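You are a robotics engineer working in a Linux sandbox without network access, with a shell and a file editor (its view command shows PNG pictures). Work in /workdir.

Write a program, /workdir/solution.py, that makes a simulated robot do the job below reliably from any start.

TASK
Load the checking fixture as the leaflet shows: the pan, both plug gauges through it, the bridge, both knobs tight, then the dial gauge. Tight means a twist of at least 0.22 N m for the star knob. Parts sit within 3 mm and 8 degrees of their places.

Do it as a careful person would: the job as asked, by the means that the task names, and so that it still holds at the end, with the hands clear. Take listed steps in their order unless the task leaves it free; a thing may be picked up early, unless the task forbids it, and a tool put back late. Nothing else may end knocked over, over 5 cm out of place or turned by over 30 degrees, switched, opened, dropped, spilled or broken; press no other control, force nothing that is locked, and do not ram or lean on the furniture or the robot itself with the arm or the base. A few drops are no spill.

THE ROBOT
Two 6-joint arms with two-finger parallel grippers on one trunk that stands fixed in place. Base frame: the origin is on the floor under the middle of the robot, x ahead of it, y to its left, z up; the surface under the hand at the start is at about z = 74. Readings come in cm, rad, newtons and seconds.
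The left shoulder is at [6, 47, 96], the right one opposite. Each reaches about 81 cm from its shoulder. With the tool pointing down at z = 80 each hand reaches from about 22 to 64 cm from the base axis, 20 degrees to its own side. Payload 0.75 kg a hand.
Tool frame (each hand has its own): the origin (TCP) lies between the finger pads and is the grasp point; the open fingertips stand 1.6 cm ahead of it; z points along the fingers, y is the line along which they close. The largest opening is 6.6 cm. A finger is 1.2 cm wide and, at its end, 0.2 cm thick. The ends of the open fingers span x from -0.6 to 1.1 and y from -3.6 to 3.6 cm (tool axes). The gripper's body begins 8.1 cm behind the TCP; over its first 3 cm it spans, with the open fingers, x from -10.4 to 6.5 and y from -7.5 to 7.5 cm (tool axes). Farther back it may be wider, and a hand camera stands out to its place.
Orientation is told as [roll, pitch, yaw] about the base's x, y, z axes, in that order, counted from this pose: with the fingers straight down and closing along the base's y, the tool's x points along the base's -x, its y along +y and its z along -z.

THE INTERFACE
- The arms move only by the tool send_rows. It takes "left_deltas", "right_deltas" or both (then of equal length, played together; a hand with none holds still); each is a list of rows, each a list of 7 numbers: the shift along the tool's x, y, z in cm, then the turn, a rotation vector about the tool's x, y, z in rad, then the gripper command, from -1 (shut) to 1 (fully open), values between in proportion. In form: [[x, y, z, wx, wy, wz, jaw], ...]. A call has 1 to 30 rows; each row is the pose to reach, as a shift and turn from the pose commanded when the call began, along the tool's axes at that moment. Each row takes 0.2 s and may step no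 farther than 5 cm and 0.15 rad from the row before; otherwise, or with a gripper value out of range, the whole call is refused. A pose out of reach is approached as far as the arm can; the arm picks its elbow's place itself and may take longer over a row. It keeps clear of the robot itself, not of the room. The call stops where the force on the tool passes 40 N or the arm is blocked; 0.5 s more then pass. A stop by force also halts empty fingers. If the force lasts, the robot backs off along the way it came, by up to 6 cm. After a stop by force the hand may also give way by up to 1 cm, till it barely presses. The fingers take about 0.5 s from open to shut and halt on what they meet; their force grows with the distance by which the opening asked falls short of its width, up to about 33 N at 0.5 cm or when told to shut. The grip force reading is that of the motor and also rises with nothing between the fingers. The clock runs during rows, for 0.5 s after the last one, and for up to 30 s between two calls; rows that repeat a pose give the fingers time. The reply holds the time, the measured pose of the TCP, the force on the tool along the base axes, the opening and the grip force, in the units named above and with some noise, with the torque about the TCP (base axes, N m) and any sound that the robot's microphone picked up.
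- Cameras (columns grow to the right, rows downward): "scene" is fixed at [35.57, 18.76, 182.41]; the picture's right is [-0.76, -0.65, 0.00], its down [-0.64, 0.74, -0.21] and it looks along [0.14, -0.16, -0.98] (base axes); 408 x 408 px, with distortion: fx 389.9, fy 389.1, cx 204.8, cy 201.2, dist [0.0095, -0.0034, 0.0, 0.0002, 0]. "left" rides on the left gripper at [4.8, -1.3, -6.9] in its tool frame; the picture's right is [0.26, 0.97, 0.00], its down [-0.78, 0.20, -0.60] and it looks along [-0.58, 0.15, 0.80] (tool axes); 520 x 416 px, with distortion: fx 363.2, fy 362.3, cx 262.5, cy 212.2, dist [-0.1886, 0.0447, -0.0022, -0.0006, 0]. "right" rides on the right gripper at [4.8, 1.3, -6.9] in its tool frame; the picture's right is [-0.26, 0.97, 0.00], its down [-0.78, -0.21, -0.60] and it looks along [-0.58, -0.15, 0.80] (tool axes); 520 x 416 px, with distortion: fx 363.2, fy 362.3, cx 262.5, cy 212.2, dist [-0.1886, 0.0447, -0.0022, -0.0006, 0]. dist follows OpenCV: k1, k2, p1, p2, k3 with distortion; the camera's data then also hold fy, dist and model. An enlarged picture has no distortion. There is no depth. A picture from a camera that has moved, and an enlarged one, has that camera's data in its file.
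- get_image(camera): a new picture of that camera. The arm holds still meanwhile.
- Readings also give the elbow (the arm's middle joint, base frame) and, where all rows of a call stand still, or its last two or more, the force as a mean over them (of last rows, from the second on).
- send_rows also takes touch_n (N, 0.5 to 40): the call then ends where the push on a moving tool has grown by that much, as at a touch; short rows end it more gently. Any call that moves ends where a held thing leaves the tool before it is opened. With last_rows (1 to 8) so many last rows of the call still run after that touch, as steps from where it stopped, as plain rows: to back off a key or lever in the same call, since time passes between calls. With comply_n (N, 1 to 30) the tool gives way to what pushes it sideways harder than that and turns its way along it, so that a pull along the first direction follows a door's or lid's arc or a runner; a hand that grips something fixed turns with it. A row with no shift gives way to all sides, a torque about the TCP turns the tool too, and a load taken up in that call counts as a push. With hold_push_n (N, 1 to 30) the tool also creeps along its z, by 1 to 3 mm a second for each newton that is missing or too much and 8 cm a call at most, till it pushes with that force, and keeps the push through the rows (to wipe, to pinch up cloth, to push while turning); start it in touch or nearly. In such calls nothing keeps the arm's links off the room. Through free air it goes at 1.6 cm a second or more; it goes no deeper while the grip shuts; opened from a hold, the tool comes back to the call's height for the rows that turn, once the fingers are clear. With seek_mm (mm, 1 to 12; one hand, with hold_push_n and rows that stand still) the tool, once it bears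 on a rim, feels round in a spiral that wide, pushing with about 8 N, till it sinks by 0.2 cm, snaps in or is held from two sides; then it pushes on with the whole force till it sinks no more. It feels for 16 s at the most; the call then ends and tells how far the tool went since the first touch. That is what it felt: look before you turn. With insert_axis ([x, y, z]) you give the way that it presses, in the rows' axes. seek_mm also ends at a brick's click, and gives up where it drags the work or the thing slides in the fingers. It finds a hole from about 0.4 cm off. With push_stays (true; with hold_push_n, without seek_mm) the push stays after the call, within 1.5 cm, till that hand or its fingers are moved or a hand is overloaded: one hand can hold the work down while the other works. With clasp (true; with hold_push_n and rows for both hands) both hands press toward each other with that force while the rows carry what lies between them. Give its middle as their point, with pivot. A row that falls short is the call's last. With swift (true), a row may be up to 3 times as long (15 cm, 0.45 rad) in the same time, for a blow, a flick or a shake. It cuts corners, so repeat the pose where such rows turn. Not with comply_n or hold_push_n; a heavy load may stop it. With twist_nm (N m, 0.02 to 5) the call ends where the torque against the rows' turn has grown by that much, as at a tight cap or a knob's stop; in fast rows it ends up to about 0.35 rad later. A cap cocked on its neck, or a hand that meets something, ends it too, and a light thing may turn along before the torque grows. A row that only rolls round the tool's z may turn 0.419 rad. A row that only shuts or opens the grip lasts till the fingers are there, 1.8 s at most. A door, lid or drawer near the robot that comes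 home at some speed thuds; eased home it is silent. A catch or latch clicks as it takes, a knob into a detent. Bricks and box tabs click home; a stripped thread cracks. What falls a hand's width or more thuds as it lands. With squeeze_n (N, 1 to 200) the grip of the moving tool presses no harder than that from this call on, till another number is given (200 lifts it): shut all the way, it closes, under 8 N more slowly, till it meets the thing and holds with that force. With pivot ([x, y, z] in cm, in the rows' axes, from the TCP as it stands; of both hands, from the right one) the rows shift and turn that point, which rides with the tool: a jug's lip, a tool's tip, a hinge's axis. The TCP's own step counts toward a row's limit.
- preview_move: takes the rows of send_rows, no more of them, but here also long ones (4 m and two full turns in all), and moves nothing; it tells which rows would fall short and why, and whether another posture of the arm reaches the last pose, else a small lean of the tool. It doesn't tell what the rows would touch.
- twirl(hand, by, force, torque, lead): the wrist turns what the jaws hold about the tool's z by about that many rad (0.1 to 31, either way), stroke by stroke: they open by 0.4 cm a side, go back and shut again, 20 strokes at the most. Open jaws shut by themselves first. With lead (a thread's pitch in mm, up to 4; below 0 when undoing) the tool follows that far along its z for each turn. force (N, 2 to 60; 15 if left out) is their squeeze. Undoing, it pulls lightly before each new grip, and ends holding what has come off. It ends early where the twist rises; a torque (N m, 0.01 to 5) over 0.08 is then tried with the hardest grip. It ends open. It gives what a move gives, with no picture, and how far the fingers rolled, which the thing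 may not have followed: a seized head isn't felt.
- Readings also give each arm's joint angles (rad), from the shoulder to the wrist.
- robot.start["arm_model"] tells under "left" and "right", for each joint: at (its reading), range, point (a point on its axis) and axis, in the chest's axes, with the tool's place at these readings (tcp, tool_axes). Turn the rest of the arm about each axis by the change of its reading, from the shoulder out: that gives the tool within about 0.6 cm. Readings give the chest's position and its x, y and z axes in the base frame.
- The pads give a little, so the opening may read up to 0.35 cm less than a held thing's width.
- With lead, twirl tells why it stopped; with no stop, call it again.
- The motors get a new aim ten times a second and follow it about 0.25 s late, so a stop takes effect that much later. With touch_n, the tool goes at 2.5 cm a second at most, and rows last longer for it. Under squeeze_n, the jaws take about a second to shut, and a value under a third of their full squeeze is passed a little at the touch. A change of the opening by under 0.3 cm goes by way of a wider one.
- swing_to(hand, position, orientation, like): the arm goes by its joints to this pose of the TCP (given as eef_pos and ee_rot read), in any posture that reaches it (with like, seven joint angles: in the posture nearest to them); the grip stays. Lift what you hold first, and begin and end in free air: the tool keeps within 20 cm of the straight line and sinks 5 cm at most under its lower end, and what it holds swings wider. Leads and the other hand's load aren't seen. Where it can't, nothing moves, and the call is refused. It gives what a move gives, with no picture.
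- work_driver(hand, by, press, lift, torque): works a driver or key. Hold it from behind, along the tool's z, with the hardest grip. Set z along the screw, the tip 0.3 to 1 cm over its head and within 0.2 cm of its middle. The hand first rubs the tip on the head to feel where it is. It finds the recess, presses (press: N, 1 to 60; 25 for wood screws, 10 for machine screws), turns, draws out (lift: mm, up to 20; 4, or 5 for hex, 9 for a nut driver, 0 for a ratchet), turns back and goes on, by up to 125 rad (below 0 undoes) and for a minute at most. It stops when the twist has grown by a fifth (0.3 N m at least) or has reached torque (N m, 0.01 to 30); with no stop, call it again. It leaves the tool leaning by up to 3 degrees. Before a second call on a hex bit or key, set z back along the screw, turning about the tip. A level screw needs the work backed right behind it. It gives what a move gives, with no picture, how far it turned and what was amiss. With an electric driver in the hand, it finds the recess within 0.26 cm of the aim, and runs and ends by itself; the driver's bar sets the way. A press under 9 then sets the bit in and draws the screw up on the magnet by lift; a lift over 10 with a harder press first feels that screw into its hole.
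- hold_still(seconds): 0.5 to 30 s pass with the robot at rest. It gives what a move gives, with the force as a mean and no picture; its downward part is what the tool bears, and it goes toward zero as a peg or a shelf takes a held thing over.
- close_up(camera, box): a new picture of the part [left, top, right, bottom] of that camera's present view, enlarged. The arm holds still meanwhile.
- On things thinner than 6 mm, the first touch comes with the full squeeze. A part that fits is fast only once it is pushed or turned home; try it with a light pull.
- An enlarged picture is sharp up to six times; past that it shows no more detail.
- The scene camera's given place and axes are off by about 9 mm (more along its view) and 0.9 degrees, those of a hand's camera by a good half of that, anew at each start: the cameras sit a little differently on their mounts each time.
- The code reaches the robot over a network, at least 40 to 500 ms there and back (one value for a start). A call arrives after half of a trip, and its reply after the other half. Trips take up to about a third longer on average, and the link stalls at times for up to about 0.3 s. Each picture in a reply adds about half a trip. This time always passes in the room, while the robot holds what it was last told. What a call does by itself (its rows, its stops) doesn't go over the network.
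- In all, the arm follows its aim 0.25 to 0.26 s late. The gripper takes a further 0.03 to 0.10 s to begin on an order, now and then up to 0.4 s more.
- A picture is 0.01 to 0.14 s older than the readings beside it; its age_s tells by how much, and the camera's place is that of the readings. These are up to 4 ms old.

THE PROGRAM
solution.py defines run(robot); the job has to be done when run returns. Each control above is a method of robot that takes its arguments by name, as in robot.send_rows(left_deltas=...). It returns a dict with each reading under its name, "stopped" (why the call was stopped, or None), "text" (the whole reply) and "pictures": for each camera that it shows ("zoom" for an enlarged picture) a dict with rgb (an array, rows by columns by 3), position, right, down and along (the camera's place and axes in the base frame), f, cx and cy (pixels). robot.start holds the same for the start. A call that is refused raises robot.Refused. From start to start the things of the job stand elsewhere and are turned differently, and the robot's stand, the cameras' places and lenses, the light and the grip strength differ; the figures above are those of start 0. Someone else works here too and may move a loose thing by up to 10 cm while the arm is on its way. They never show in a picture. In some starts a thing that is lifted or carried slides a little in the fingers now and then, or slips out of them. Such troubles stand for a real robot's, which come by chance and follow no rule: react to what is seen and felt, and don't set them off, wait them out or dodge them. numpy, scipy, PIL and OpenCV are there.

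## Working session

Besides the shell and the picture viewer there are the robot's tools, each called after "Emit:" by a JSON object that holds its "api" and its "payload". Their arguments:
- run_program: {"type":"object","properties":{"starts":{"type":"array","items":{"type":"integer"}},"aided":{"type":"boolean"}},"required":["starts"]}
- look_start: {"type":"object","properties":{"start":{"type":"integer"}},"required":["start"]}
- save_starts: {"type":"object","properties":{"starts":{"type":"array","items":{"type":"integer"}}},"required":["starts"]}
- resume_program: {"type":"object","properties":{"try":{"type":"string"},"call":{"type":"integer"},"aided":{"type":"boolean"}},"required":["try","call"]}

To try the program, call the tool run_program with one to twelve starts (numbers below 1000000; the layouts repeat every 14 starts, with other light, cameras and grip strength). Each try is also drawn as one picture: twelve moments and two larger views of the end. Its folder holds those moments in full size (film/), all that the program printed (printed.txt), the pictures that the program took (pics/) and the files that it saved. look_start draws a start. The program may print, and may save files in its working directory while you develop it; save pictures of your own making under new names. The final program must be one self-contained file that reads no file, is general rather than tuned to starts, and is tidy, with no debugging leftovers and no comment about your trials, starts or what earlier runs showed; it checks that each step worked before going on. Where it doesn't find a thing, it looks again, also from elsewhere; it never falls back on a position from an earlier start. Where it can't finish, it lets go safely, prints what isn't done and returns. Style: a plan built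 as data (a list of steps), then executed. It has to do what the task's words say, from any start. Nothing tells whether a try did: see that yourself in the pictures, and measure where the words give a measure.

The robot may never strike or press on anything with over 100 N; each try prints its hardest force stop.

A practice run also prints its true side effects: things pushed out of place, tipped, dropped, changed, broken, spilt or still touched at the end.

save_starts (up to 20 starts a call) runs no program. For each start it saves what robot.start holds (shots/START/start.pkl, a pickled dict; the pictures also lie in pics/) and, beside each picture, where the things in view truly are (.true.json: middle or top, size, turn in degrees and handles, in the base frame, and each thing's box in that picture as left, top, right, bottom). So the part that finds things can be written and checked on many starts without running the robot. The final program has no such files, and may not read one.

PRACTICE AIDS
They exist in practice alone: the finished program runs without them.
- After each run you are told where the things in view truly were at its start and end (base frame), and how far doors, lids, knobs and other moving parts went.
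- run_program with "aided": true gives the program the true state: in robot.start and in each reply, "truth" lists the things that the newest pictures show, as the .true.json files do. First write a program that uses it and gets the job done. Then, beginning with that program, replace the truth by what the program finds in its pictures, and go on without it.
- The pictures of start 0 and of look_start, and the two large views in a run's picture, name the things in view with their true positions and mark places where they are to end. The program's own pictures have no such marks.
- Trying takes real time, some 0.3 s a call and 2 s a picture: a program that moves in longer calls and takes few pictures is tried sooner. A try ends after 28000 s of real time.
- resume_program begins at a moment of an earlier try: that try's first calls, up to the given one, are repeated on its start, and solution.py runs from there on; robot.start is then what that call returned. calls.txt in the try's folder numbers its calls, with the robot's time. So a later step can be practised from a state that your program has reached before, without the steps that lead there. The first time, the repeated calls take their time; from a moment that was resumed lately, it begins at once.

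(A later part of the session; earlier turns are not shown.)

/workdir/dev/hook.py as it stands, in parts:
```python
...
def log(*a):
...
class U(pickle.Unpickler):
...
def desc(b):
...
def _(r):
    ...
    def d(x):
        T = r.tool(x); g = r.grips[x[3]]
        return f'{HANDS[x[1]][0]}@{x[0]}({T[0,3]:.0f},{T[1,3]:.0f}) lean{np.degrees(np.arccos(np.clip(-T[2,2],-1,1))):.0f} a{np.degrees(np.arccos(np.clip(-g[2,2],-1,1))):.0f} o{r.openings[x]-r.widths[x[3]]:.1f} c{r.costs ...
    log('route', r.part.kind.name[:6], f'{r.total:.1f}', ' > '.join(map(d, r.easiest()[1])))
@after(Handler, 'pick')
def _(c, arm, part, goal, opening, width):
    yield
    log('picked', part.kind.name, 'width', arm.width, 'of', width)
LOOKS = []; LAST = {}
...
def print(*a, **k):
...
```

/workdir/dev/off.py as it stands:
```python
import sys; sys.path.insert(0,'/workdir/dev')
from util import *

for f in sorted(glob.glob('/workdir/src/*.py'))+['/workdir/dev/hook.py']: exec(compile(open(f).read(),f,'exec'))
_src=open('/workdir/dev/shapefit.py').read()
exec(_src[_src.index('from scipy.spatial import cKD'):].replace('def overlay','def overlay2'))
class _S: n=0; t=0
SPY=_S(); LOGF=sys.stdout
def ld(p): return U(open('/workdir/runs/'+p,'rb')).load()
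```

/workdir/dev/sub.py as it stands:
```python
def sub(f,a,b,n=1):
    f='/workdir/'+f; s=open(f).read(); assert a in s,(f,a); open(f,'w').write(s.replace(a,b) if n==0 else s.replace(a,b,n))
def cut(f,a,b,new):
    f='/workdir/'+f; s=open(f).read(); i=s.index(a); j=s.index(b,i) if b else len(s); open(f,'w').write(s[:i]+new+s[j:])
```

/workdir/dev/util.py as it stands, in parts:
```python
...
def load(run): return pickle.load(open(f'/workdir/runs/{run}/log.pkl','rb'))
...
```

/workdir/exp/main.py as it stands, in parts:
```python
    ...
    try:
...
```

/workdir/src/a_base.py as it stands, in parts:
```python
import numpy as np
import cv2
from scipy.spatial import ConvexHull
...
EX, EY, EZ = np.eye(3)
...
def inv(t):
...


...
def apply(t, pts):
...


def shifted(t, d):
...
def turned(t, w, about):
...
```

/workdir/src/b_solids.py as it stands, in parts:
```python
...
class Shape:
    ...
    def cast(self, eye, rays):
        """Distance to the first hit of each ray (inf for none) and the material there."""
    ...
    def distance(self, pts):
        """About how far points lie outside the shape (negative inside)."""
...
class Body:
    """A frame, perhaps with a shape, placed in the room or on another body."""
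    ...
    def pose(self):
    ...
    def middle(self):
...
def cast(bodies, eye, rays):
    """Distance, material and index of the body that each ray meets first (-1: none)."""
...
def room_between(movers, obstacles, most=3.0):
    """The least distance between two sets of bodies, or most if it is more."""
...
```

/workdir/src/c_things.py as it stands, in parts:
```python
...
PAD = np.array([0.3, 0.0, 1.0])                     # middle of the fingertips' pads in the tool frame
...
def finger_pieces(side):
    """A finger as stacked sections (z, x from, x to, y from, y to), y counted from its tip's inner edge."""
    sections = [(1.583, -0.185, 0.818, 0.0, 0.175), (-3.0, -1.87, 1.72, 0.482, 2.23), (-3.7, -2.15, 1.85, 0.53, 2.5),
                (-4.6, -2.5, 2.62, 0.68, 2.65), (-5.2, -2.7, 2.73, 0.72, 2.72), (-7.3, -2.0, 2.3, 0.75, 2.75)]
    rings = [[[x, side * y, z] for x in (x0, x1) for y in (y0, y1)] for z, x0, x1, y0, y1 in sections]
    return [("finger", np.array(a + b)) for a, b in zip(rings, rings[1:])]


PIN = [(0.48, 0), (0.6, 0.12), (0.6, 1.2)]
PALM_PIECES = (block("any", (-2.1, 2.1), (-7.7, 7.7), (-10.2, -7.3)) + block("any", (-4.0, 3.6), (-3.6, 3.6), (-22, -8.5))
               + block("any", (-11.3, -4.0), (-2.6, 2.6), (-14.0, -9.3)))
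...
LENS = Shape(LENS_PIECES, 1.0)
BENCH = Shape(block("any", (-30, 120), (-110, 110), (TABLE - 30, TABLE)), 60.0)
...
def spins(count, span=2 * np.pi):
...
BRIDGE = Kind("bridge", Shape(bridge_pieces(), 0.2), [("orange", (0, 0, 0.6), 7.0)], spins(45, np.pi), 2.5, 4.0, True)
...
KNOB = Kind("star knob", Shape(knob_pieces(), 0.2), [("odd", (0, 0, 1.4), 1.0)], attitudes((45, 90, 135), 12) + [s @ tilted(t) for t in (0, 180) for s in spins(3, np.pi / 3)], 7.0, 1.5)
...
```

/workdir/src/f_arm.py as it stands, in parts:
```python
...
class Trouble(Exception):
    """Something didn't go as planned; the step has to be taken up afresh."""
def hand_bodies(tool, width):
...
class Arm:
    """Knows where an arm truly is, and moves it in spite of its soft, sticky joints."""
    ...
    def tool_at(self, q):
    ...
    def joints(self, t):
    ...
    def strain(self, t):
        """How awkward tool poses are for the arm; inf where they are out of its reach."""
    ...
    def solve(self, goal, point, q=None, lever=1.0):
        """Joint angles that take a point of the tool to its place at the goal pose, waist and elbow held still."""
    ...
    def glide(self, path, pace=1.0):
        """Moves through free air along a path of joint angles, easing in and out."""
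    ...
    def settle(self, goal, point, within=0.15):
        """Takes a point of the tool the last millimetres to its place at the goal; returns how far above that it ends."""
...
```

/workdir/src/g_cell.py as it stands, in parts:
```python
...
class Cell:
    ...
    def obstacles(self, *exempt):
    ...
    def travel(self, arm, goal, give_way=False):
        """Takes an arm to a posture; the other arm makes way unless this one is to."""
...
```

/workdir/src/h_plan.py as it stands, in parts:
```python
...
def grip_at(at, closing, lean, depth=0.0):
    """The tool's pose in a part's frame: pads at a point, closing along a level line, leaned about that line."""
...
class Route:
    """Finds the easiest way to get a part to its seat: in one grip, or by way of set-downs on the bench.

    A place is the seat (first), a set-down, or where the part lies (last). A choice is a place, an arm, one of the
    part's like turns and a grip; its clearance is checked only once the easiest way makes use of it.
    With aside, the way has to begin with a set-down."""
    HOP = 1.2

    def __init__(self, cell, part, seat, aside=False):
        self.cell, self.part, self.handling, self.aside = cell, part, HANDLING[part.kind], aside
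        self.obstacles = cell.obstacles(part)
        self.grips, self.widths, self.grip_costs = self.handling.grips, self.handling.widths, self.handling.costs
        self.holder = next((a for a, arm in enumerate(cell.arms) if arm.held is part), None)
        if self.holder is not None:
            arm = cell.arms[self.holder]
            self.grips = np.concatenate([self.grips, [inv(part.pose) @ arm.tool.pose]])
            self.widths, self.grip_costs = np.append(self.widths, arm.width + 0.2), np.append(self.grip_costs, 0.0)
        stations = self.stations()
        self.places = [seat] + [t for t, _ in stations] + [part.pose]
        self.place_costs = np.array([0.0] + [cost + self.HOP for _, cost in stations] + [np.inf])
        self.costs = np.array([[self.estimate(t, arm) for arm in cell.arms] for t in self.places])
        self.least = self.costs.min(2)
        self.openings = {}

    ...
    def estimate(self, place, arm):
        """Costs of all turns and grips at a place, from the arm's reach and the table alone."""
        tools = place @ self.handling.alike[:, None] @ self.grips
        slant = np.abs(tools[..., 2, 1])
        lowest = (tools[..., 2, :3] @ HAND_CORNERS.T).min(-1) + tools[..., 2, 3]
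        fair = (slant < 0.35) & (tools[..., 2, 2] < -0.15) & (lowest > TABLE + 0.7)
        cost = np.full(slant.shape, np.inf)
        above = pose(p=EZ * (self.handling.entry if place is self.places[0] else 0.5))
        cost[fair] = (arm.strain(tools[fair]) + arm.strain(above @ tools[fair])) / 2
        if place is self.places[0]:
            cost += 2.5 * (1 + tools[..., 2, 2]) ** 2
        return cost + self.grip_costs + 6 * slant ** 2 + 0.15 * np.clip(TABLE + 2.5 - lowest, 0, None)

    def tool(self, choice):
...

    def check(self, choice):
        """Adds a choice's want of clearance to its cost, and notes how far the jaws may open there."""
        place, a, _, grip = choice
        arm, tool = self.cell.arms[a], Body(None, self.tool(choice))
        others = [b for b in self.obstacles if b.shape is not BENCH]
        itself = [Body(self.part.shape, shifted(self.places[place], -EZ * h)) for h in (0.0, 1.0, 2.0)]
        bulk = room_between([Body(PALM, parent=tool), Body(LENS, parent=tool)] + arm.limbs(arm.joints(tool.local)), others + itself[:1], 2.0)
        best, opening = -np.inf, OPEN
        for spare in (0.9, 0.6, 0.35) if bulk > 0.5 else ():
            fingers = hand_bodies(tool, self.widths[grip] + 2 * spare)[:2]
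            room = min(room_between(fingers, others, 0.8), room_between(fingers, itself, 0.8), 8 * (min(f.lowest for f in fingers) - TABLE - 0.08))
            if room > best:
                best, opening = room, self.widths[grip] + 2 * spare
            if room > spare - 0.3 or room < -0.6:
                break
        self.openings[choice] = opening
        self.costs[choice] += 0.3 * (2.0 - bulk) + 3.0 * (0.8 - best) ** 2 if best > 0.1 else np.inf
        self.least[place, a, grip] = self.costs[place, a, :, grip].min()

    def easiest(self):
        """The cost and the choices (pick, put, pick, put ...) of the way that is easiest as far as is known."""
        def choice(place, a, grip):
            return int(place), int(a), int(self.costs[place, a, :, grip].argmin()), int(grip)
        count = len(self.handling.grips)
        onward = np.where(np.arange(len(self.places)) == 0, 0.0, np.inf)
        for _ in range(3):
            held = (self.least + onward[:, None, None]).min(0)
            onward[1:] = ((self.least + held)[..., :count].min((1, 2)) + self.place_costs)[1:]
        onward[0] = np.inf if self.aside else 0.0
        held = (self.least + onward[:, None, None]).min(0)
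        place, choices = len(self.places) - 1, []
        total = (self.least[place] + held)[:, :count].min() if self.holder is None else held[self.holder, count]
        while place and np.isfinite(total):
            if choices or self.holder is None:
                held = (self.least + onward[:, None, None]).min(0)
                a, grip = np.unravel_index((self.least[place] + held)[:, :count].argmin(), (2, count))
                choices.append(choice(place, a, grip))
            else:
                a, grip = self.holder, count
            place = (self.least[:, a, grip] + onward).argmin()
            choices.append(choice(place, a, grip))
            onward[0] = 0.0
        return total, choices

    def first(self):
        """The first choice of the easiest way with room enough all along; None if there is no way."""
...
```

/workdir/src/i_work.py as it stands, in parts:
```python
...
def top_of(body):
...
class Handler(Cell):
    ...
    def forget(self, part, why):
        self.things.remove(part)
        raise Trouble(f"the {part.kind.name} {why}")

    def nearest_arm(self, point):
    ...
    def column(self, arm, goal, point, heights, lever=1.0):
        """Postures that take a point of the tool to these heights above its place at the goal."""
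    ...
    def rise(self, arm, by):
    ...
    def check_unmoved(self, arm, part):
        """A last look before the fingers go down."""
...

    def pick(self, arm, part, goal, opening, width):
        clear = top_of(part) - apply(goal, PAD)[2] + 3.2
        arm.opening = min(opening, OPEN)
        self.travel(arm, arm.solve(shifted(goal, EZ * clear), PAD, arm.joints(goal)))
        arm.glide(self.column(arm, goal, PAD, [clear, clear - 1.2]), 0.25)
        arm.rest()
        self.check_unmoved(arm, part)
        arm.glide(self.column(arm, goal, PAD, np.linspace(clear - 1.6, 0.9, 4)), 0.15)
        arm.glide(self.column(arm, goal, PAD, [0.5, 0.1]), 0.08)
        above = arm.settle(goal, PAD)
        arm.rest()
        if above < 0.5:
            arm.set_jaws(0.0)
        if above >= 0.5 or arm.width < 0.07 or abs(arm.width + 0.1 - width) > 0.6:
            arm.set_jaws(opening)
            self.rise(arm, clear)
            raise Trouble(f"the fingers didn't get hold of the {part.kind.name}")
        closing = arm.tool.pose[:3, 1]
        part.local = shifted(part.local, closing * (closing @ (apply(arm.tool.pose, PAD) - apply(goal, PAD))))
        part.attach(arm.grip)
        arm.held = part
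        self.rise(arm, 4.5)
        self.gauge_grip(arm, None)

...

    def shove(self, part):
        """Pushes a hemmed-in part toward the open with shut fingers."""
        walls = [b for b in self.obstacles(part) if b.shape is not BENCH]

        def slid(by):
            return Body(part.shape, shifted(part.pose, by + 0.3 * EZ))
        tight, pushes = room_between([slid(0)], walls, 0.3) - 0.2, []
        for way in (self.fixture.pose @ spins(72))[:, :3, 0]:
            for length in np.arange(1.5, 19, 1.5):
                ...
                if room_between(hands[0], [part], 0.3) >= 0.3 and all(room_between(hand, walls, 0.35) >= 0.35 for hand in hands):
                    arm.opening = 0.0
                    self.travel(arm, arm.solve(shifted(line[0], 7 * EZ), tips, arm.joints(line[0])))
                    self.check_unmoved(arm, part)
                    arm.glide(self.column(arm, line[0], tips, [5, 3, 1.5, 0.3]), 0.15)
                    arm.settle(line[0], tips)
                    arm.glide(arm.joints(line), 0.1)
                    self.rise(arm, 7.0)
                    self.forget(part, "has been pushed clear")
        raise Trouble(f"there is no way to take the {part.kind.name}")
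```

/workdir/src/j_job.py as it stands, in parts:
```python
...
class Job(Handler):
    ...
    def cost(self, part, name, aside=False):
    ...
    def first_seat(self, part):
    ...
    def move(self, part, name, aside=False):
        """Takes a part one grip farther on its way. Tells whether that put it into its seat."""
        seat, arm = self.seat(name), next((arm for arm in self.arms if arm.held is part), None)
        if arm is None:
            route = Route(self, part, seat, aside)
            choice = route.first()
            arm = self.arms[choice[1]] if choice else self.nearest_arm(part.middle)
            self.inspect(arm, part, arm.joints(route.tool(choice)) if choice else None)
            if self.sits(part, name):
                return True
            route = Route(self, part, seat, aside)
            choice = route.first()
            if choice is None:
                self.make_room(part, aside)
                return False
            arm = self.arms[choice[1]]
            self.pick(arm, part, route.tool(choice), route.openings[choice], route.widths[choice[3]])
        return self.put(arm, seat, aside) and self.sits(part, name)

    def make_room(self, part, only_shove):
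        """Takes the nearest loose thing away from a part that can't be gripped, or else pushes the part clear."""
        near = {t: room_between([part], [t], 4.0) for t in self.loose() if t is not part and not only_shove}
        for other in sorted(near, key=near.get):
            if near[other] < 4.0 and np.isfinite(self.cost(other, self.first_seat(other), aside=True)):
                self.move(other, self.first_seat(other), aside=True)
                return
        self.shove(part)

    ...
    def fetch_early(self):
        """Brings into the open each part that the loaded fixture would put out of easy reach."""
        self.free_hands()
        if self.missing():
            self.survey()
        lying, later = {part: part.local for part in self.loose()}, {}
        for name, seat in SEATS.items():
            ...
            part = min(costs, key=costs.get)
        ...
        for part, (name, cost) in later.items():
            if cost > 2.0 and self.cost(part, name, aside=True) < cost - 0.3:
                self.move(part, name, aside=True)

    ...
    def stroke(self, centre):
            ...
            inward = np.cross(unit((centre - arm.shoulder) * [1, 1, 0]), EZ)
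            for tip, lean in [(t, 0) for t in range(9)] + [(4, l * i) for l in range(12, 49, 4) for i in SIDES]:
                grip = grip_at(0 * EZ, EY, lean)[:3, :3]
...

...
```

```bash
cd /workdir && PYTHONPATH=dev python3 - <<'E'
from sub import *
sub('src/h_plan.py','slant < 0.35','slant < 0.62')
sub('src/j_job.py','''                self.make_room(part, aside)
                return False
''','''                self.make_room(part)
                raise Trouble(f"the {part.kind.name} was hemmed in")
''')
sub('src/j_job.py','def make_room(self, part, only_shove):','def make_room(self, part):')
sub('src/j_job.py',' and not only_shove}','}')
sub('src/j_job.py','if cost > 2.0 and self.cost(part, name, aside=True) < cost - 0.3:','if cost > 2.5 and self.cost(part, name, aside=True) <= cost - 1.0:')
sub('src/j_job.py','[(4, l * i)','[(6, l * i)')
sub('src/i_work.py','''                    self.forget(part, "has been pushed clear")
''','''                    self.things.remove(part)
                    return
''')
E
cd dev; cat > t2.py <<'E'
from off import *
for s,sel in ((18,lambda t:t.kind is KNOB and t.middle[1]>-10),(21,lambda t:t.kind is BRIDGE),(21,lambda t:t.kind is KNOB and t.pose[2,2]<0)):
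    c=U(open(f'job{s}.pkl','rb')).load(); p=[t for t in c.things if sel(t)][0]; print(desc(p))
    t=time.time(); c.cost(p,c.first_seat(p),True); print(time.time()-t)
    c.travel=lambda a,q: print('travel',a.name,a.tool_at(q)[:3,3],'lean',np.degrees(np.arccos(-a.tool_at(q)[2,2])))
    c.check_unmoved=c.rise=lambda *a:None
    for a in c.arms: a.glide=lambda path,pace,a=a: print(' glide',a.tool_at(path[-1])[:3,3]) if pace==.1 else 0; a.settle=lambda *a:0
    c.move=lambda p,n,aside: print('MOVE',desc(p))
    try: c.make_room(p)
    except Trouble as e: print(e)
    print(time.time()-t)
E
OMP_NUM_THREADS=1 python3 t2.py
```

```text
star k [64.08 -1.3  75.3 ] tilt 44.7
[0 0s] route star k inf 
0.07127094268798828
there is no way to take the star knob
0.26627373695373535
bridge [57.91 14.5  74.59] tilt 0.0
[0 0s] route bridge inf 
0.13765549659729004
[0 0s] route pan 1.9 l@37(44,25) lean0 a0 o1.8 c0.0 > l@3(31,-4) lean0 a0 o1.8 c0.0 > r@3(32,-4) lean24 a24 o1.8 c0.3 > r@0(50,-2) lean24 a24 o1.8 c0.4
MOVE pan [48.62 27.21 75.4 ] tilt 0.0
0.45571279525756836
star k [ 43.15 -37.21  75.07] tilt 176.9
[0 0s] route star k inf 
0.12176728248596191
[0 0s] route dial g 2.4 r@97(44,-34) lean4 a90 o1.8 c0.4 > r@82(55,-53) lean22 a90 o1.8 c0.3 > r@82(55,-54) lean38 a30 o1.8 c0.1 > r@0(54,-1) lean30 a30 o1.8 c0.1
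MOVE dial g [ 44.92 -32.52  76.09] tilt 89.9
0.26047587394714355
```

```bash
cd /workdir/dev; cat > t3.py <<'E'
from off import *
c,_,_=ld('009_start18/dbg/ck_0073.pkl'); p=[t for t in c.things if t.kind is KNOB and t.middle[1]>-10][0]
print(p.pose[:3,2], apply(inv(c.fixture.pose),p.middle), [np.linalg.norm((a.shoulder-p.middle)[:2]) for a in c.arms], c.arms[0].chain.high, [np.degrees(a.offsets) for a in c.arms])
for hi in (1.205,1.215,1.225):
  Arm.HIGH[1]=hi
  for arm in c.arms:
    for depth in (0,-.3):
      G=np.array([grip_at(1.45*EZ,EY,l,depth) for l in range(-160,161,4)])
      T=p.pose@spins(90)[:,None]@G; ok=np.isfinite(arm.strain(T))&(T[...,2,2]<-.15)
      R=[]
      for t in T[ok]:
        b=Body(None,t); h=hand_bodies(b,4.5); others=[o for o in c.obstacles(p)]
        R.append((room_between(h[:2],others,.8),room_between(h[2:]+[Body(LENS,parent=b)],others,2),np.degrees(np.arccos(-t[2,2])),t[2,1]))
      R=np.array(R).reshape(-1,4); good=(R[:,0]>.1)&(R[:,1]>.5)
      print(hi,arm.name,depth,ok.sum(),good.sum(),R[R[:,0].argmax()] if len(R) else '')
E
OMP_NUM_THREADS=1 python3 t3.py; grep -h -o "q\[[^]]*\]" ../runs/*/calls_dev.txt | awk -F, '{print $2}' | sort -n | tail -2
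```

```text
[ 0.69 -0.11  0.71] [9.68 0.62 1.3 ] [np.float64(73.27795149258819), np.float64(71.85963311890707)] [3.05 1.22 3.11 3.05 2.2  3.05] [array([-0.03,  0.01, -0.24,  0.18, -0.41,  0.36]), array([-0.02,  0.69, -0.64, -2.08,  3.43, -0.15])]
1.205 left 0 1 0 [-0.5  -1.69 51.8   0.38]
1.205 left -0.3 18 0 [ 0.22 -0.44 48.32 -0.29]
1.205 right 0 67 0 [-0.04 -0.1  43.43  0.41]
1.205 right -0.3 81 1 [ 0.2   0.51 40.28  0.41]
1.215 left 0 11 0 [ 0.18 -0.44 48.32 -0.29]
1.215 left -0.3 26 0 [ 0.22 -0.44 48.32 -0.29]
1.215 right 0 79 0 [-0.04 -0.1  43.43  0.41]
1.215 right -0.3 90 1 [ 0.2   0.51 40.28  0.41]
1.225 left 0 23 0 [ 0.18 -0.44 48.32 -0.29]
1.225 left -0.3 36 0 [ 0.22 -0.44 48.32 -0.29]
1.225 right 0 88 0 [-0.03  0.33 40.28  0.41]
1.225 right -0.3 103 1 [ 0.2   0.51 40.28  0.41]
 1.164
 1.164
```

```bash
cd /workdir && PYTHONPATH=dev python3 - <<'E'
from sub import *
sub('src/c_things.py','(-7.3, -2.0, 2.3, 0.75, 2.75)]','(-7.3, -2.0, 2.3, 0.75, 2.75)]')
sub('src/c_things.py','(-7.7, 7.7), (-10.2, -7.3))','(-7.5, 7.5), (-10.2, -8.0))')
sub('src/h_plan.py','''        self.places = [seat] + [t for t, _ in stations] + [part.pose]
        self.place_costs = np.array([0.0] + [cost + self.HOP for _, cost in stations] + [np.inf])
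        self.costs = np.array([[self.estimate(t, arm) for arm in cell.arms] for t in self.places])
''','''        sources = [part.pose]
        if self.holder is None and not part.kind.flat:
            sources += [shifted(turned(part.pose, off[3:], part.middle), off[:3]) for off in self.SLOPPY]
        self.places = [seat] + [t for t, _ in stations] + sources
        self.source = 1 + len(stations)
        self.place_costs = np.array([0.0] + [cost + self.HOP for _, cost in stations] + [np.inf] * len(sources))
        self.costs = np.array([[self.estimate(t, arm) for arm in cell.arms] for t in self.places])
        self.costs[self.source + 1:] += 1.0
''')
sub('src/h_plan.py','''    HOP = 1.2
''','''    HOP = 1.2
    SLOPPY = np.random.default_rng(0).uniform((-0.25, -0.25, 0, -0.15, -0.15, -0.2), (0.25, 0.25, 0.3, 0.15, 0.15, 0.2), (48, 6))
''')
sub('src/h_plan.py','''    A place is the seat (first), a set-down, or where the part lies (last). A choice is a place, an arm, one of the
    part's like turns and a grip; its clearance is checked only once the easiest way makes use of it.
    With aside, the way has to begin with a set-down."""''','''    The places are the seat, the set-downs, where the part lies, and poses a little off that for grips in tight spots.
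    A choice is a place, an arm, one of the part's like turns and a grip; its clearance is checked only once the
    easiest way makes use of it. With aside, the way has to begin with a set-down."""''')
sub('src/h_plan.py','''        itself = [Body(self.part.shape, shifted(self.places[place], -EZ * h))''','''        itself = [Body(self.part.shape, shifted(self.places[min(place, self.source)], -EZ * h))''')
sub('src/h_plan.py','''        place, choices = len(self.places) - 1, []
''','''        place, choices = self.source + (self.least[self.source:] + held)[..., :count].min((1, 2)).argmin(), []
''')
sub('src/h_plan.py','''    def check(self, choice):''','''    def hold(self, choice):
        """The tool's pose in the part's frame once the jaws have shut."""
        return self.handling.alike[choice[2]] @ self.grips[choice[3]]

    def check(self, choice):''')
sub('src/i_work.py','''    def pick(self, arm, part, goal, opening, width):
''','''    def pick(self, route, choice):
        arm, part, goal = self.arms[choice[1]], route.part, route.tool(choice)
        opening, width = route.openings[choice], route.widths[choice[3]]
''')
sub('src/i_work.py','''        closing = arm.tool.pose[:3, 1]
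        part.local = shifted(part.local, closing * (closing @ (apply(arm.tool.pose, PAD) - apply(goal, PAD))))
''','''        closing, ideal = arm.tool.pose[:3, 1], part.pose @ route.hold(choice)
        part.local = turned(part.local, np.cross(ideal[:3, 1], closing), apply(ideal, PAD))
        part.local = shifted(part.local, closing * (closing @ (apply(arm.tool.pose, PAD) - apply(ideal, PAD))))
''')
sub('src/j_job.py','self.pick(arm, part, route.tool(choice), route.openings[choice], route.widths[choice[3]])','self.pick(route, choice)')
sub('dev/hook.py','''def _(c, arm, part, goal, opening, width):
    yield
    log('picked', part.kind.name, 'width', arm.width, 'of', width)''','''def _(c, route, choice):
    yield
    log('picked', route.part.kind.name, 'width', c.arms[choice[1]].width, 'of', route.widths[choice[3]])''')
sub('dev/hook.py',"@{x[0]}(","@{x[0] if x[0] < r.source else 's' + str(x[0] - r.source)}(".replace("'",'"'))
cut('src/i_work.py','    def shove(self',None,'''    def pushes(self, part, walls):
        """The ways and lengths by which a part could slide toward the open and nearer to an arm, best first."""
        def slid(by):
            return Body(part.shape, shifted(part.pose, by + 0.3 * EZ))

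        def ease(body):
            free = min(b.shape.distance(apply(inv(b.pose), [body.middle]))[0] for b in walls)
            return min(free, 4.5) - 0.6 * max(np.hypot(*(self.nearest_arm(body.middle).shoulder - body.middle)[:2]) - 64, 0)
        tight, here, found = room_between([slid(0)], walls, 0.3) - 0.2, ease(slid(0)), []
        for way in (self.fixture.pose @ spins(36))[:, :3, 0]:
            for length in np.arange(2, 18, 2):
                if room_between([slid(way * length)], walls, 0.3) < tight:
                    break
                found.append((ease(slid(way * length)) - here - 0.08 * length, way, min(length, 10)))
        return [(way, length) for gain, way, length in sorted(found, key=lambda p: -p[0]) if gain > 0]

    def shove(self, part):
        """Pushes a hemmed-in part toward the open with shut fingers."""
        walls, tips = [b for b in self.obstacles(part) if b.shape is not BENCH], np.array([0.3, 0, 1.6])
        turns = np.array([s @ grip_at(0 * EZ, EY, lean) for s in spins(24) for lean in range(-56, 57, 8)])[:, :3, :3]
        for (way, length), height, arm in product(self.pushes(part, walls), (part.lowest + 0.5, top_of(part) - 0.9), self.arms):
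            behind = max(30 - cast([part], part.middle - 30 * way, way[None])[0][0], 0)
            start = (part.middle - way * (behind + 1.2)) * [1, 1, 0] + EZ * height
            lines = np.array([[pose(r, start + way * s - r @ tips) for s in np.linspace(0, length + 0.8, 6)] for r in turns])
            cost = arm.strain(lines).max(1) + turns[:, 2, 2]
            for line in lines[np.argsort(cost)[:min(np.isfinite(cost).sum(), 30)]]:
                hands = [hand_bodies(Body(None, tool), 0.0) + [Body(LENS, tool)] for tool in line]
                if room_between(hands[0], [part], 0.15) >= 0.15 and all(room_between(hand, walls, 0.25) >= 0.25 for hand in hands):
                    arm.opening = 0.0
                    self.travel(arm, arm.solve(shifted(line[0], 7 * EZ), tips, arm.joints(line[0])))
                    self.check_unmoved(arm, part)
                    arm.glide(self.column(arm, line[0], tips, [5, 3, 1.5, 0.3]), 0.15)
                    arm.settle(line[0], tips)
                    self.things.remove(part)
                    arm.glide(arm.joints(line), 0.1)
                    self.rise(arm, 7.0)
                    return
        raise Trouble(f"there is no way to take the {part.kind.name}")
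''')
sub('src/a_base.py','import numpy as np\n','from itertools import product\n\nimport numpy as np\n')
E
cd dev; sed -i "s/^    c=U(open/    c=ld('009_start18\/dbg\/ck_0073.pkl')[0] if s==18 else U(open/; s/; p=\[t for/; c.__class__=Job; c.seated={}; p=[t for/; s/c.make_room(p)/c.shove(p)/" t2.py; OMP_NUM_THREADS=1 python3 t2.py
```

```text
star k [64.04 -1.26 75.3 ] tilt 44.7
[0 0s] route star k inf 
0.49010300636291504
there is no way to take the star knob
5.044432878494263
bridge [57.91 14.5  74.59] tilt 0.0
[0 0s] route bridge inf 
0.2529628276824951
there is no way to take the bridge
2.6489570140838623
star k [ 43.15 -37.21  75.07] tilt 176.9
[0 0s] route star k 5.7 r@s35(43,-38) lean30 a140 o1.8 c2.0 > r@5(31,1) lean55 a140 o1.8 c1.1 > l@5(31,2) lean55 a30 o1.8 c0.7 > l@0(54,9) lean30 a30 o1.8 c0.3
3.5017664432525635
travel right [ 46.34 -38.19  82.96] lean 15.28522636980274
 glide [ 39.67 -37.03  75.96]
5.112117052078247
```

```bash
cd /workdir && ls && wc -l src/*.py dev/*.py exp/*.py && cat b.sh && cat src/a_base.py src/b_solids.py
```

```text
__pycache__
b.sh
dev
exp
pics
runs
shots
solution.py
src
start0
   142 src/a_base.py
   177 src/b_solids.py
   139 src/c_things.py
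   206 src/d_vision.py
   114 src/e_find.py
   234 src/f_arm.py
   234 src/g_cell.py
   181 src/h_plan.py
   250 src/i_work.py
   244 src/j_job.py
    11 dev/ba0.py
    20 dev/band.py
    24 dev/calib_all.py
     9 dev/chk.py
    13 dev/fake.py
    36 dev/fit_finger.py
    33 dev/fit_fix.py
    58 dev/fit_parts.py
    26 dev/fit_rack.py
    24 dev/grip0.py
   200 dev/hook.py
    18 dev/kin.py
    39 dev/kin2.py
    27 dev/mkfake.py
    22 dev/mont.py
    11 dev/mos.py
    13 dev/mos6.py
     9 dev/off.py
    52 dev/shapefit.py
     9 dev/st.py
     4 dev/sub.py
    20 dev/t1.py
    11 dev/t2.py
    15 dev/t3.py
    28 dev/t_find.py
     7 dev/t_j.py
     8 dev/t_j2.py
    20 dev/t_leaf.py
    27 dev/t_plan.py
    13 dev/tile.py
    23 dev/util.py
    21 exp/e1.py
    45 exp/e2.py
    23 exp/e3.py
    27 exp/e4.py
    12 exp/e5.py
    56 exp/lib0.py
    24 exp/m1.py
    18 exp/m2.py
    14 exp/m3.py
    32 exp/m4.py
    15 exp/main.py
  3038 total
#!/bin/bash
# dev build: b.sh [main]
cd /workdir; cat src/*.py dev/hook.py ${1:-exp/main.py} > solution.py; python3 -m py_compile solution.py && OMP_NUM_THREADS=1 python3 -c "import solution"
from itertools import product

import numpy as np
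import cv2
from scipy.spatial import ConvexHull
from scipy.spatial.transform import Rotation
from scipy import ndimage

# ---------------------------------------------------------------- geometry (cm, rad)
EX, EY, EZ = np.eye(3)
HANDS = ("left", "right")


def unit(v):
    v = np.asarray(v, float)
    return v / (np.linalg.norm(v, axis=-1, keepdims=True) + 1e-12)


def rot(v):
    return cv2.Rodrigues(np.asarray(v, float).reshape(3, 1))[0]


def rotvec(m):
    v = np.array([m[2, 1] - m[1, 2], m[0, 2] - m[2, 0], m[1, 0] - m[0, 1]]) / 2
    s, c = np.sqrt(v @ v), (m[0, 0] + m[1, 1] + m[2, 2] - 1) / 2
    if c < -0.99:
        return Rotation.from_matrix(m).as_rotvec()
    return v * (np.arctan2(s, c) / s if s > 1e-9 else 1.0)


def pose(r=None, p=(0, 0, 0)):
    t = np.eye(4)
    if r is not None:
        t[:3, :3] = r
    t[:3, 3] = p
    return t


def inv(t):
    return pose(t[:3, :3].T, -t[:3, :3].T @ t[:3, 3])


def twist(t):
    return np.concatenate([t[:3, 3], rotvec(t[:3, :3])])


def apply(t, pts):
    return np.asarray(pts, float) @ t[:3, :3].T + t[:3, 3]


def shifted(t, d):
    return pose(t[:3, :3], t[:3, 3] + d)


def turned(t, w, about):
    r = rot(w)
    return pose(r @ t[:3, :3], about + r @ (t[:3, 3] - about))


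def wrap(a, period=2 * np.pi):
    return (a + period / 2) % period - period / 2


def angle(a, b):
    return float(np.arccos(np.clip(unit(a) @ unit(b), -1, 1)))


def frame(z, y):
    """Axes with the given z and a y as near as may be to the given one."""
    z = unit(z)
    y = unit(y - z * (y @ z))
    return np.column_stack([np.cross(y, z), y, z])


def gap(a, b):
    """Distance and angle between two poses."""
    c = (np.trace(a[:3, :3].T @ b[:3, :3]) - 1) / 2
    return float(np.linalg.norm(a[:3, 3] - b[:3, 3])), float(np.arccos(np.clip(c, -1, 1)))


def between(a, b, s):
    w = rotvec(b[:3, :3] @ a[:3, :3].T)
    return pose(rot(w * s) @ a[:3, :3], a[:3, 3] * (1 - s) + b[:3, 3] * s)


class Chain:
    """Kinematics of one arm: waist, shoulder, elbow and a ball wrist."""
    JOINTS = [0, 1, 3, 4, 5, 6]
    TOOL = np.array([[0.0, 0, 1], [0, 1, 0], [-1, 0, 0]])
    upper, crank, fore, hand, longest = 30.585, 0.196, 30.0, 19.974, 60.15

    def __init__(self, model, chest):
        self.sign = np.sign(model["axis"][0][2])
        self.shoulder = np.array(model["point"][1]) + np.round(chest, 1)
        self.low, self.high = np.array(model["range"], float)[self.JOINTS].T

    def links(self, q):
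        """Tool pose, and a point and the axis of each joint."""
        s = self.sign
        r0 = rot(EZ * s * q[0])
        a = q[1] + self.crank
        elbow = self.shoulder + r0 @ np.array([np.sin(a), 0, np.cos(a)]) * self.upper
        r2 = r0 @ rot(EY * (q[1] + q[2] - np.pi / 2))
        wrist = elbow + r2[:, 0] * self.fore
        r3 = r2 @ rot(EX * s * q[3])
        r4 = r3 @ rot(EY * q[4])
        r5 = r4 @ rot(EX * s * q[5])
        tool = pose(r5 @ self.TOOL, wrist + r4[:, 0] * self.hand)
        points = np.array([self.shoulder, self.shoulder, elbow, wrist, wrist, wrist])
        axes = np.array([EZ * s, r0[:, 1], r0[:, 1], r2[:, 0] * s, r3[:, 1], r4[:, 0] * s])
        return tool, points, axes

    def forward(self, q):
        return self.links(q)[0]

    def stretch(self, t):
        """From the shoulder to the wrist, for one tool pose or many."""
        return t[..., :3, 3] - t[..., :3, 2] * self.hand - self.shoulder

    def inverse(self, t):
        """Joint angles with the elbow up and the wrist bent down; a wrist out of reach is drawn in."""
        w = self.stretch(t)
        d = np.clip(np.linalg.norm(w, axis=-1), 12.0, self.longest)
        heading, line = np.arctan2(w[..., 1], w[..., 0]), np.arccos(np.clip(w[..., 2] / d, -1, 1))
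        a = line - np.arccos((self.upper ** 2 + d * d - self.fore ** 2) / (2 * self.upper * d))
        b = line + np.arccos((self.fore ** 2 + d * d - self.upper ** 2) / (2 * self.fore * d))
        x = np.stack([np.sin(b) * np.cos(heading), np.sin(b) * np.sin(heading), np.cos(b)], -1)
        y = np.stack([-np.sin(heading), np.cos(heading), 0 * b], -1)
        m = np.stack([x, y, np.cross(x, y)], -2) @ t[..., :3, :3] @ self.TOOL.T
        return np.stack([self.sign * heading, a - self.crank, b - a + self.crank,
                         self.sign * np.arctan2(m[..., 1, 0], -m[..., 2, 0]), np.arccos(np.clip(m[..., 0, 0], -1, 1)),
                         self.sign * np.arctan2(m[..., 0, 1], m[..., 0, 2])], -1)


def read_pose(reply, hand):
    r = Rotation.from_euler("xyz", reply[hand + "_ee_rot"]).as_matrix() @ np.diag([-1.0, 1, -1])
    return pose(r, reply[hand + "_eef_pos"])


def camera_pose(picture):
    u, _, vt = np.linalg.svd(np.column_stack([picture["right"], picture["down"], picture["along"]]))
    return pose(u @ vt, picture["position"])


# ---------------------------------------------------------------- solid models
MATERIALS = ["table", "steel", "rim", "white", "black", "finger", "hole", "any",
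             "blue", "green", "yellow", "orange", "wood", "brass"]
MAT = {name: i for i, name in enumerate(MATERIALS)}


def lathe(material, profile, at=(0, 0)):
    """Cones along z through the (radius, z) points of a profile."""
    return [(material, np.array([*at, z0, z1, r0, r1], float))
            for (r0, z0), (r1, z1) in zip(profile, profile[1:]) if z1 > z0]


def slab(material, profile, at=(0, 0)):
    """Rectangular pieces along z through the (half x, half y, z) points of a profile."""
    return [(material, np.array([[at[0] + i * x, at[1] + j * y, z] for x, y, z in pair
                                 for i in (-1, 1) for j in (-1, 1)], float))
            for pair in zip(profile, profile[1:])]


def disc(material, radius, z, at=(0, 0), layer=1):
    return lathe(material, [(radius, z), (radius, z + 0.003 * layer)], at)


def patch(material, half, z, at=(0, 0), layer=1):
    return slab(material, [(half, half, z), (half, half, z + 0.003 * layer)], at)


class Shape:
    """A union of convex pieces (cones and polyhedra) with points along their edges."""

    def __init__(self, pieces, step=0.25):
        self.step = step
        cones = [(m, p) for m, p in pieces if p.ndim == 1]
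        hulls = [(m, p) for m, p in pieces if p.ndim == 2]
        self.cones = np.array([p for _, p in cones]).reshape(-1, 6)
        self.material = np.array([MAT[m] for m, _ in cones + hulls])
        planes, edges = [], {}
        for x, y, z0, z1, r0, r1 in self.cones:
            for r, z in ((r0, z0), (r1, z1))[int(z1 - z0 < 0.02):]:
                a = np.linspace(0, 2 * np.pi, max(10, int(2 * np.pi * r / step)), endpoint=False)
                out = np.column_stack([np.cos(a), np.sin(a), 0 * a])
                edges[x, y, z, r] = ([x, y, z] + r * out, np.cross(EZ, out))
        for _, corners in hulls:
            faces = np.unique(ConvexHull(corners).equations.round(5), axis=0)
            planes.append(faces)
            on = np.abs(corners @ faces[:, :3].T + faces[:, 3]) < 1e-3
            if np.ptp(corners[:, 2]) < 0.02:
                on[corners[:, 2] < corners[:, 2].max()] = False
            for i, j in zip(*np.nonzero(np.triu(on.astype(int) @ on.T >= 2, 1))):
                a, b = corners[i], corners[j]
                length = np.linalg.norm(b - a)
                n = int(round(min(length / step, 8 + length / step / 3)))
                if n:
                    s = (np.arange(n)[:, None] + 0.5) / n
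                    edges[tuple((a + b).round(3))] = (a + s * (b - a), np.tile((b - a) / length, (n, 1)))
        most = max([len(p) for p in planes], default=1)
        self.planes = np.array([np.vstack([p, p[[0] * (most - len(p))]]) for p in planes]).reshape(-1, most, 4)
        self.points = np.vstack([p for p, _ in edges.values()])
        self.tangents = np.vstack([t for _, t in edges.values()])
        self.centre, self.half = (self.points.min(0) + self.points.max(0)) / 2, np.ptp(self.points, axis=0) / 2
        self.radius = np.linalg.norm(self.points - self.centre, axis=1).max() + step
        counts = np.round((self.cones[:, 3] - self.cones[:, 2]) / step).astype(int)
        self.flanks = np.repeat(self.cones, counts, axis=0)
        self.along = np.concatenate([(np.arange(n) + 0.5) / n for n in counts] + [[]])

    def outline(self, eye):
        """Edge points and their tangents, with the cones' flanks as seen from the eye."""
        x, y, z0, z1, r0, r1 = self.flanks.T
        slope = (r1 - r0) / (z1 - z0)
        c = (r0 + slope * (eye[2] - z0)) / (np.hypot(eye[0] - x, eye[1] - y) + 1e-9)
        ok = np.abs(c) < 1
        r, z = r0 + (r1 - r0) * self.along, z0 + (z1 - z0) * self.along
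        points, tangents = [self.points], [self.tangents]
        for side in (-1, 1):
            a = np.arctan2(eye[1] - y, eye[0] - x) + side * np.arccos(np.clip(c, -1, 1))
            points.append(np.column_stack([x + r * np.cos(a), y + r * np.sin(a), z])[ok])
            tangents.append(np.column_stack([slope * np.cos(a), slope * np.sin(a), 1 + 0 * a])[ok])
        return np.vstack(points), np.vstack(tangents)

    def cast(self, eye, rays):
        """Distance to the first hit of each ray (inf for none) and the material there."""
        hits = []
        with np.errstate(all="ignore"):
            if len(self.cones):
                x, y, z0, z1, r0, r1 = self.cones.T
                dx, dy, dz = (rays[:, i, None] + 1e-12 for i in range(3))
                ta, tb = (z0 - eye[2]) / dz, (z1 - eye[2]) / dz
                ta, tb = np.minimum(ta, tb), np.maximum(ta, tb)
                slope = (r1 - r0) / (z1 - z0)
                ox, oy, r, dr = eye[0] - x, eye[1] - y, r0 + slope * (eye[2] - z0), slope * dz
                a, b, c = dx * dx + dy * dy - dr * dr, ox * dx + oy * dy - r * dr, ox * ox + oy * oy - r * r
                t = (-b - np.sqrt(b * b - a * c)) / a
                t = np.where((t >= ta) & (t <= tb), t, np.inf)
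                hits.append(np.where((a * ta + 2 * b) * ta + c <= 0, ta, t))
            if len(self.planes):
                rate = self.planes[..., :3] @ rays.T + 1e-12
                t = -(self.planes[..., :3] @ eye + self.planes[..., 3])[..., None] / rate
                enter, leave = np.where(rate < 0, t, -np.inf).max(1), np.where(rate > 0, t, np.inf).min(1)
                hits.append(np.where(enter <= leave, enter, np.inf).T)
        hits = np.hstack(hits)
        hits[hits <= 0] = np.inf
        return hits.min(1), self.material[hits.argmin(1)]

    def distance(self, pts):
        """About how far points lie outside the shape (negative inside)."""
        out = np.full(len(pts), np.inf)
        if len(self.cones):
            x, y, z0, z1, r0, r1 = self.cones.T
            z = pts[:, 2:]
            side = np.hypot(pts[:, :1] - x, pts[:, 1:2] - y) - r0 - (r1 - r0) * np.clip((z - z0) / (z1 - z0), 0, 1)
            end = np.maximum(z0 - z, z - z1)
            out = np.where((side > 0) & (end > 0), np.hypot(side, end), np.maximum(side, end)).min(1)
        if len(self.planes):
            out = np.minimum(out, (self.planes[..., :3] @ pts.T + self.planes[..., 3:]).max(1).min(0))
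        return out


class Body:
    """A frame, perhaps with a shape, placed in the room or on another body."""

    def __init__(self, shape=None, local=None, parent=None):
        self.shape, self.parent = shape, parent
        self.local = np.eye(4) if local is None else local

    @property
    def pose(self):
        return self.local if self.parent is None else self.parent.pose @ self.local

    @property
    def middle(self):
        return apply(self.pose, self.shape.centre)

    @property
    def lowest(self):
        t = self.pose
        return (self.shape.points @ t[2, :3]).min() + t[2, 3]

    def lineage(self):
        return [self] + ([] if self.parent is None else self.parent.lineage())

    def attach(self, parent):
        t = self.pose
        self.parent, self.local = parent, t if parent is None else inv(parent.pose) @ t


def cast(bodies, eye, rays):
    """Distance, material and index of the body that each ray meets first (-1: none)."""
    depth = np.full(len(rays), np.inf)
    material, which = np.zeros(len(rays), int), np.full(len(rays), -1)
    for k, body in enumerate(bodies):
        t = body.pose
        local_eye, local_rays = (eye - t[:3, 3]) @ t[:3, :3], rays @ t[:3, :3]
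        to = body.shape.centre - local_eye
        near = np.nonzero(to @ to - (local_rays @ to) ** 2 < body.shape.radius ** 2)[0]
        if len(near):
            d, m = body.shape.cast(local_eye, local_rays[near])
            first = d < depth[near]
            depth[near[first]], material[near[first]], which[near[first]] = d[first], m[first], k
    return depth, material, which


def room_between(movers, obstacles, most=3.0):
    """The least distance between two sets of bodies, or most if it is more."""
    placed = [(b.shape, b.pose, b.middle) for b in obstacles]
    for mover in movers:
        t, middle = mover.pose, mover.middle
        for shape, other, other_middle in placed:
            if np.linalg.norm(middle - other_middle) - mover.shape.radius - shape.radius > most:
                continue
            relative = inv(other) @ t
            for solid, pts in ((shape, apply(relative, mover.shape.points)), (mover.shape, apply(inv(relative), shape.points))):
                pts = pts[(np.abs(pts - solid.centre) - solid.half).max(1) < max(most, 0)]
                if len(pts):
                    most = min(most, solid.distance(pts).min())
    return most
```

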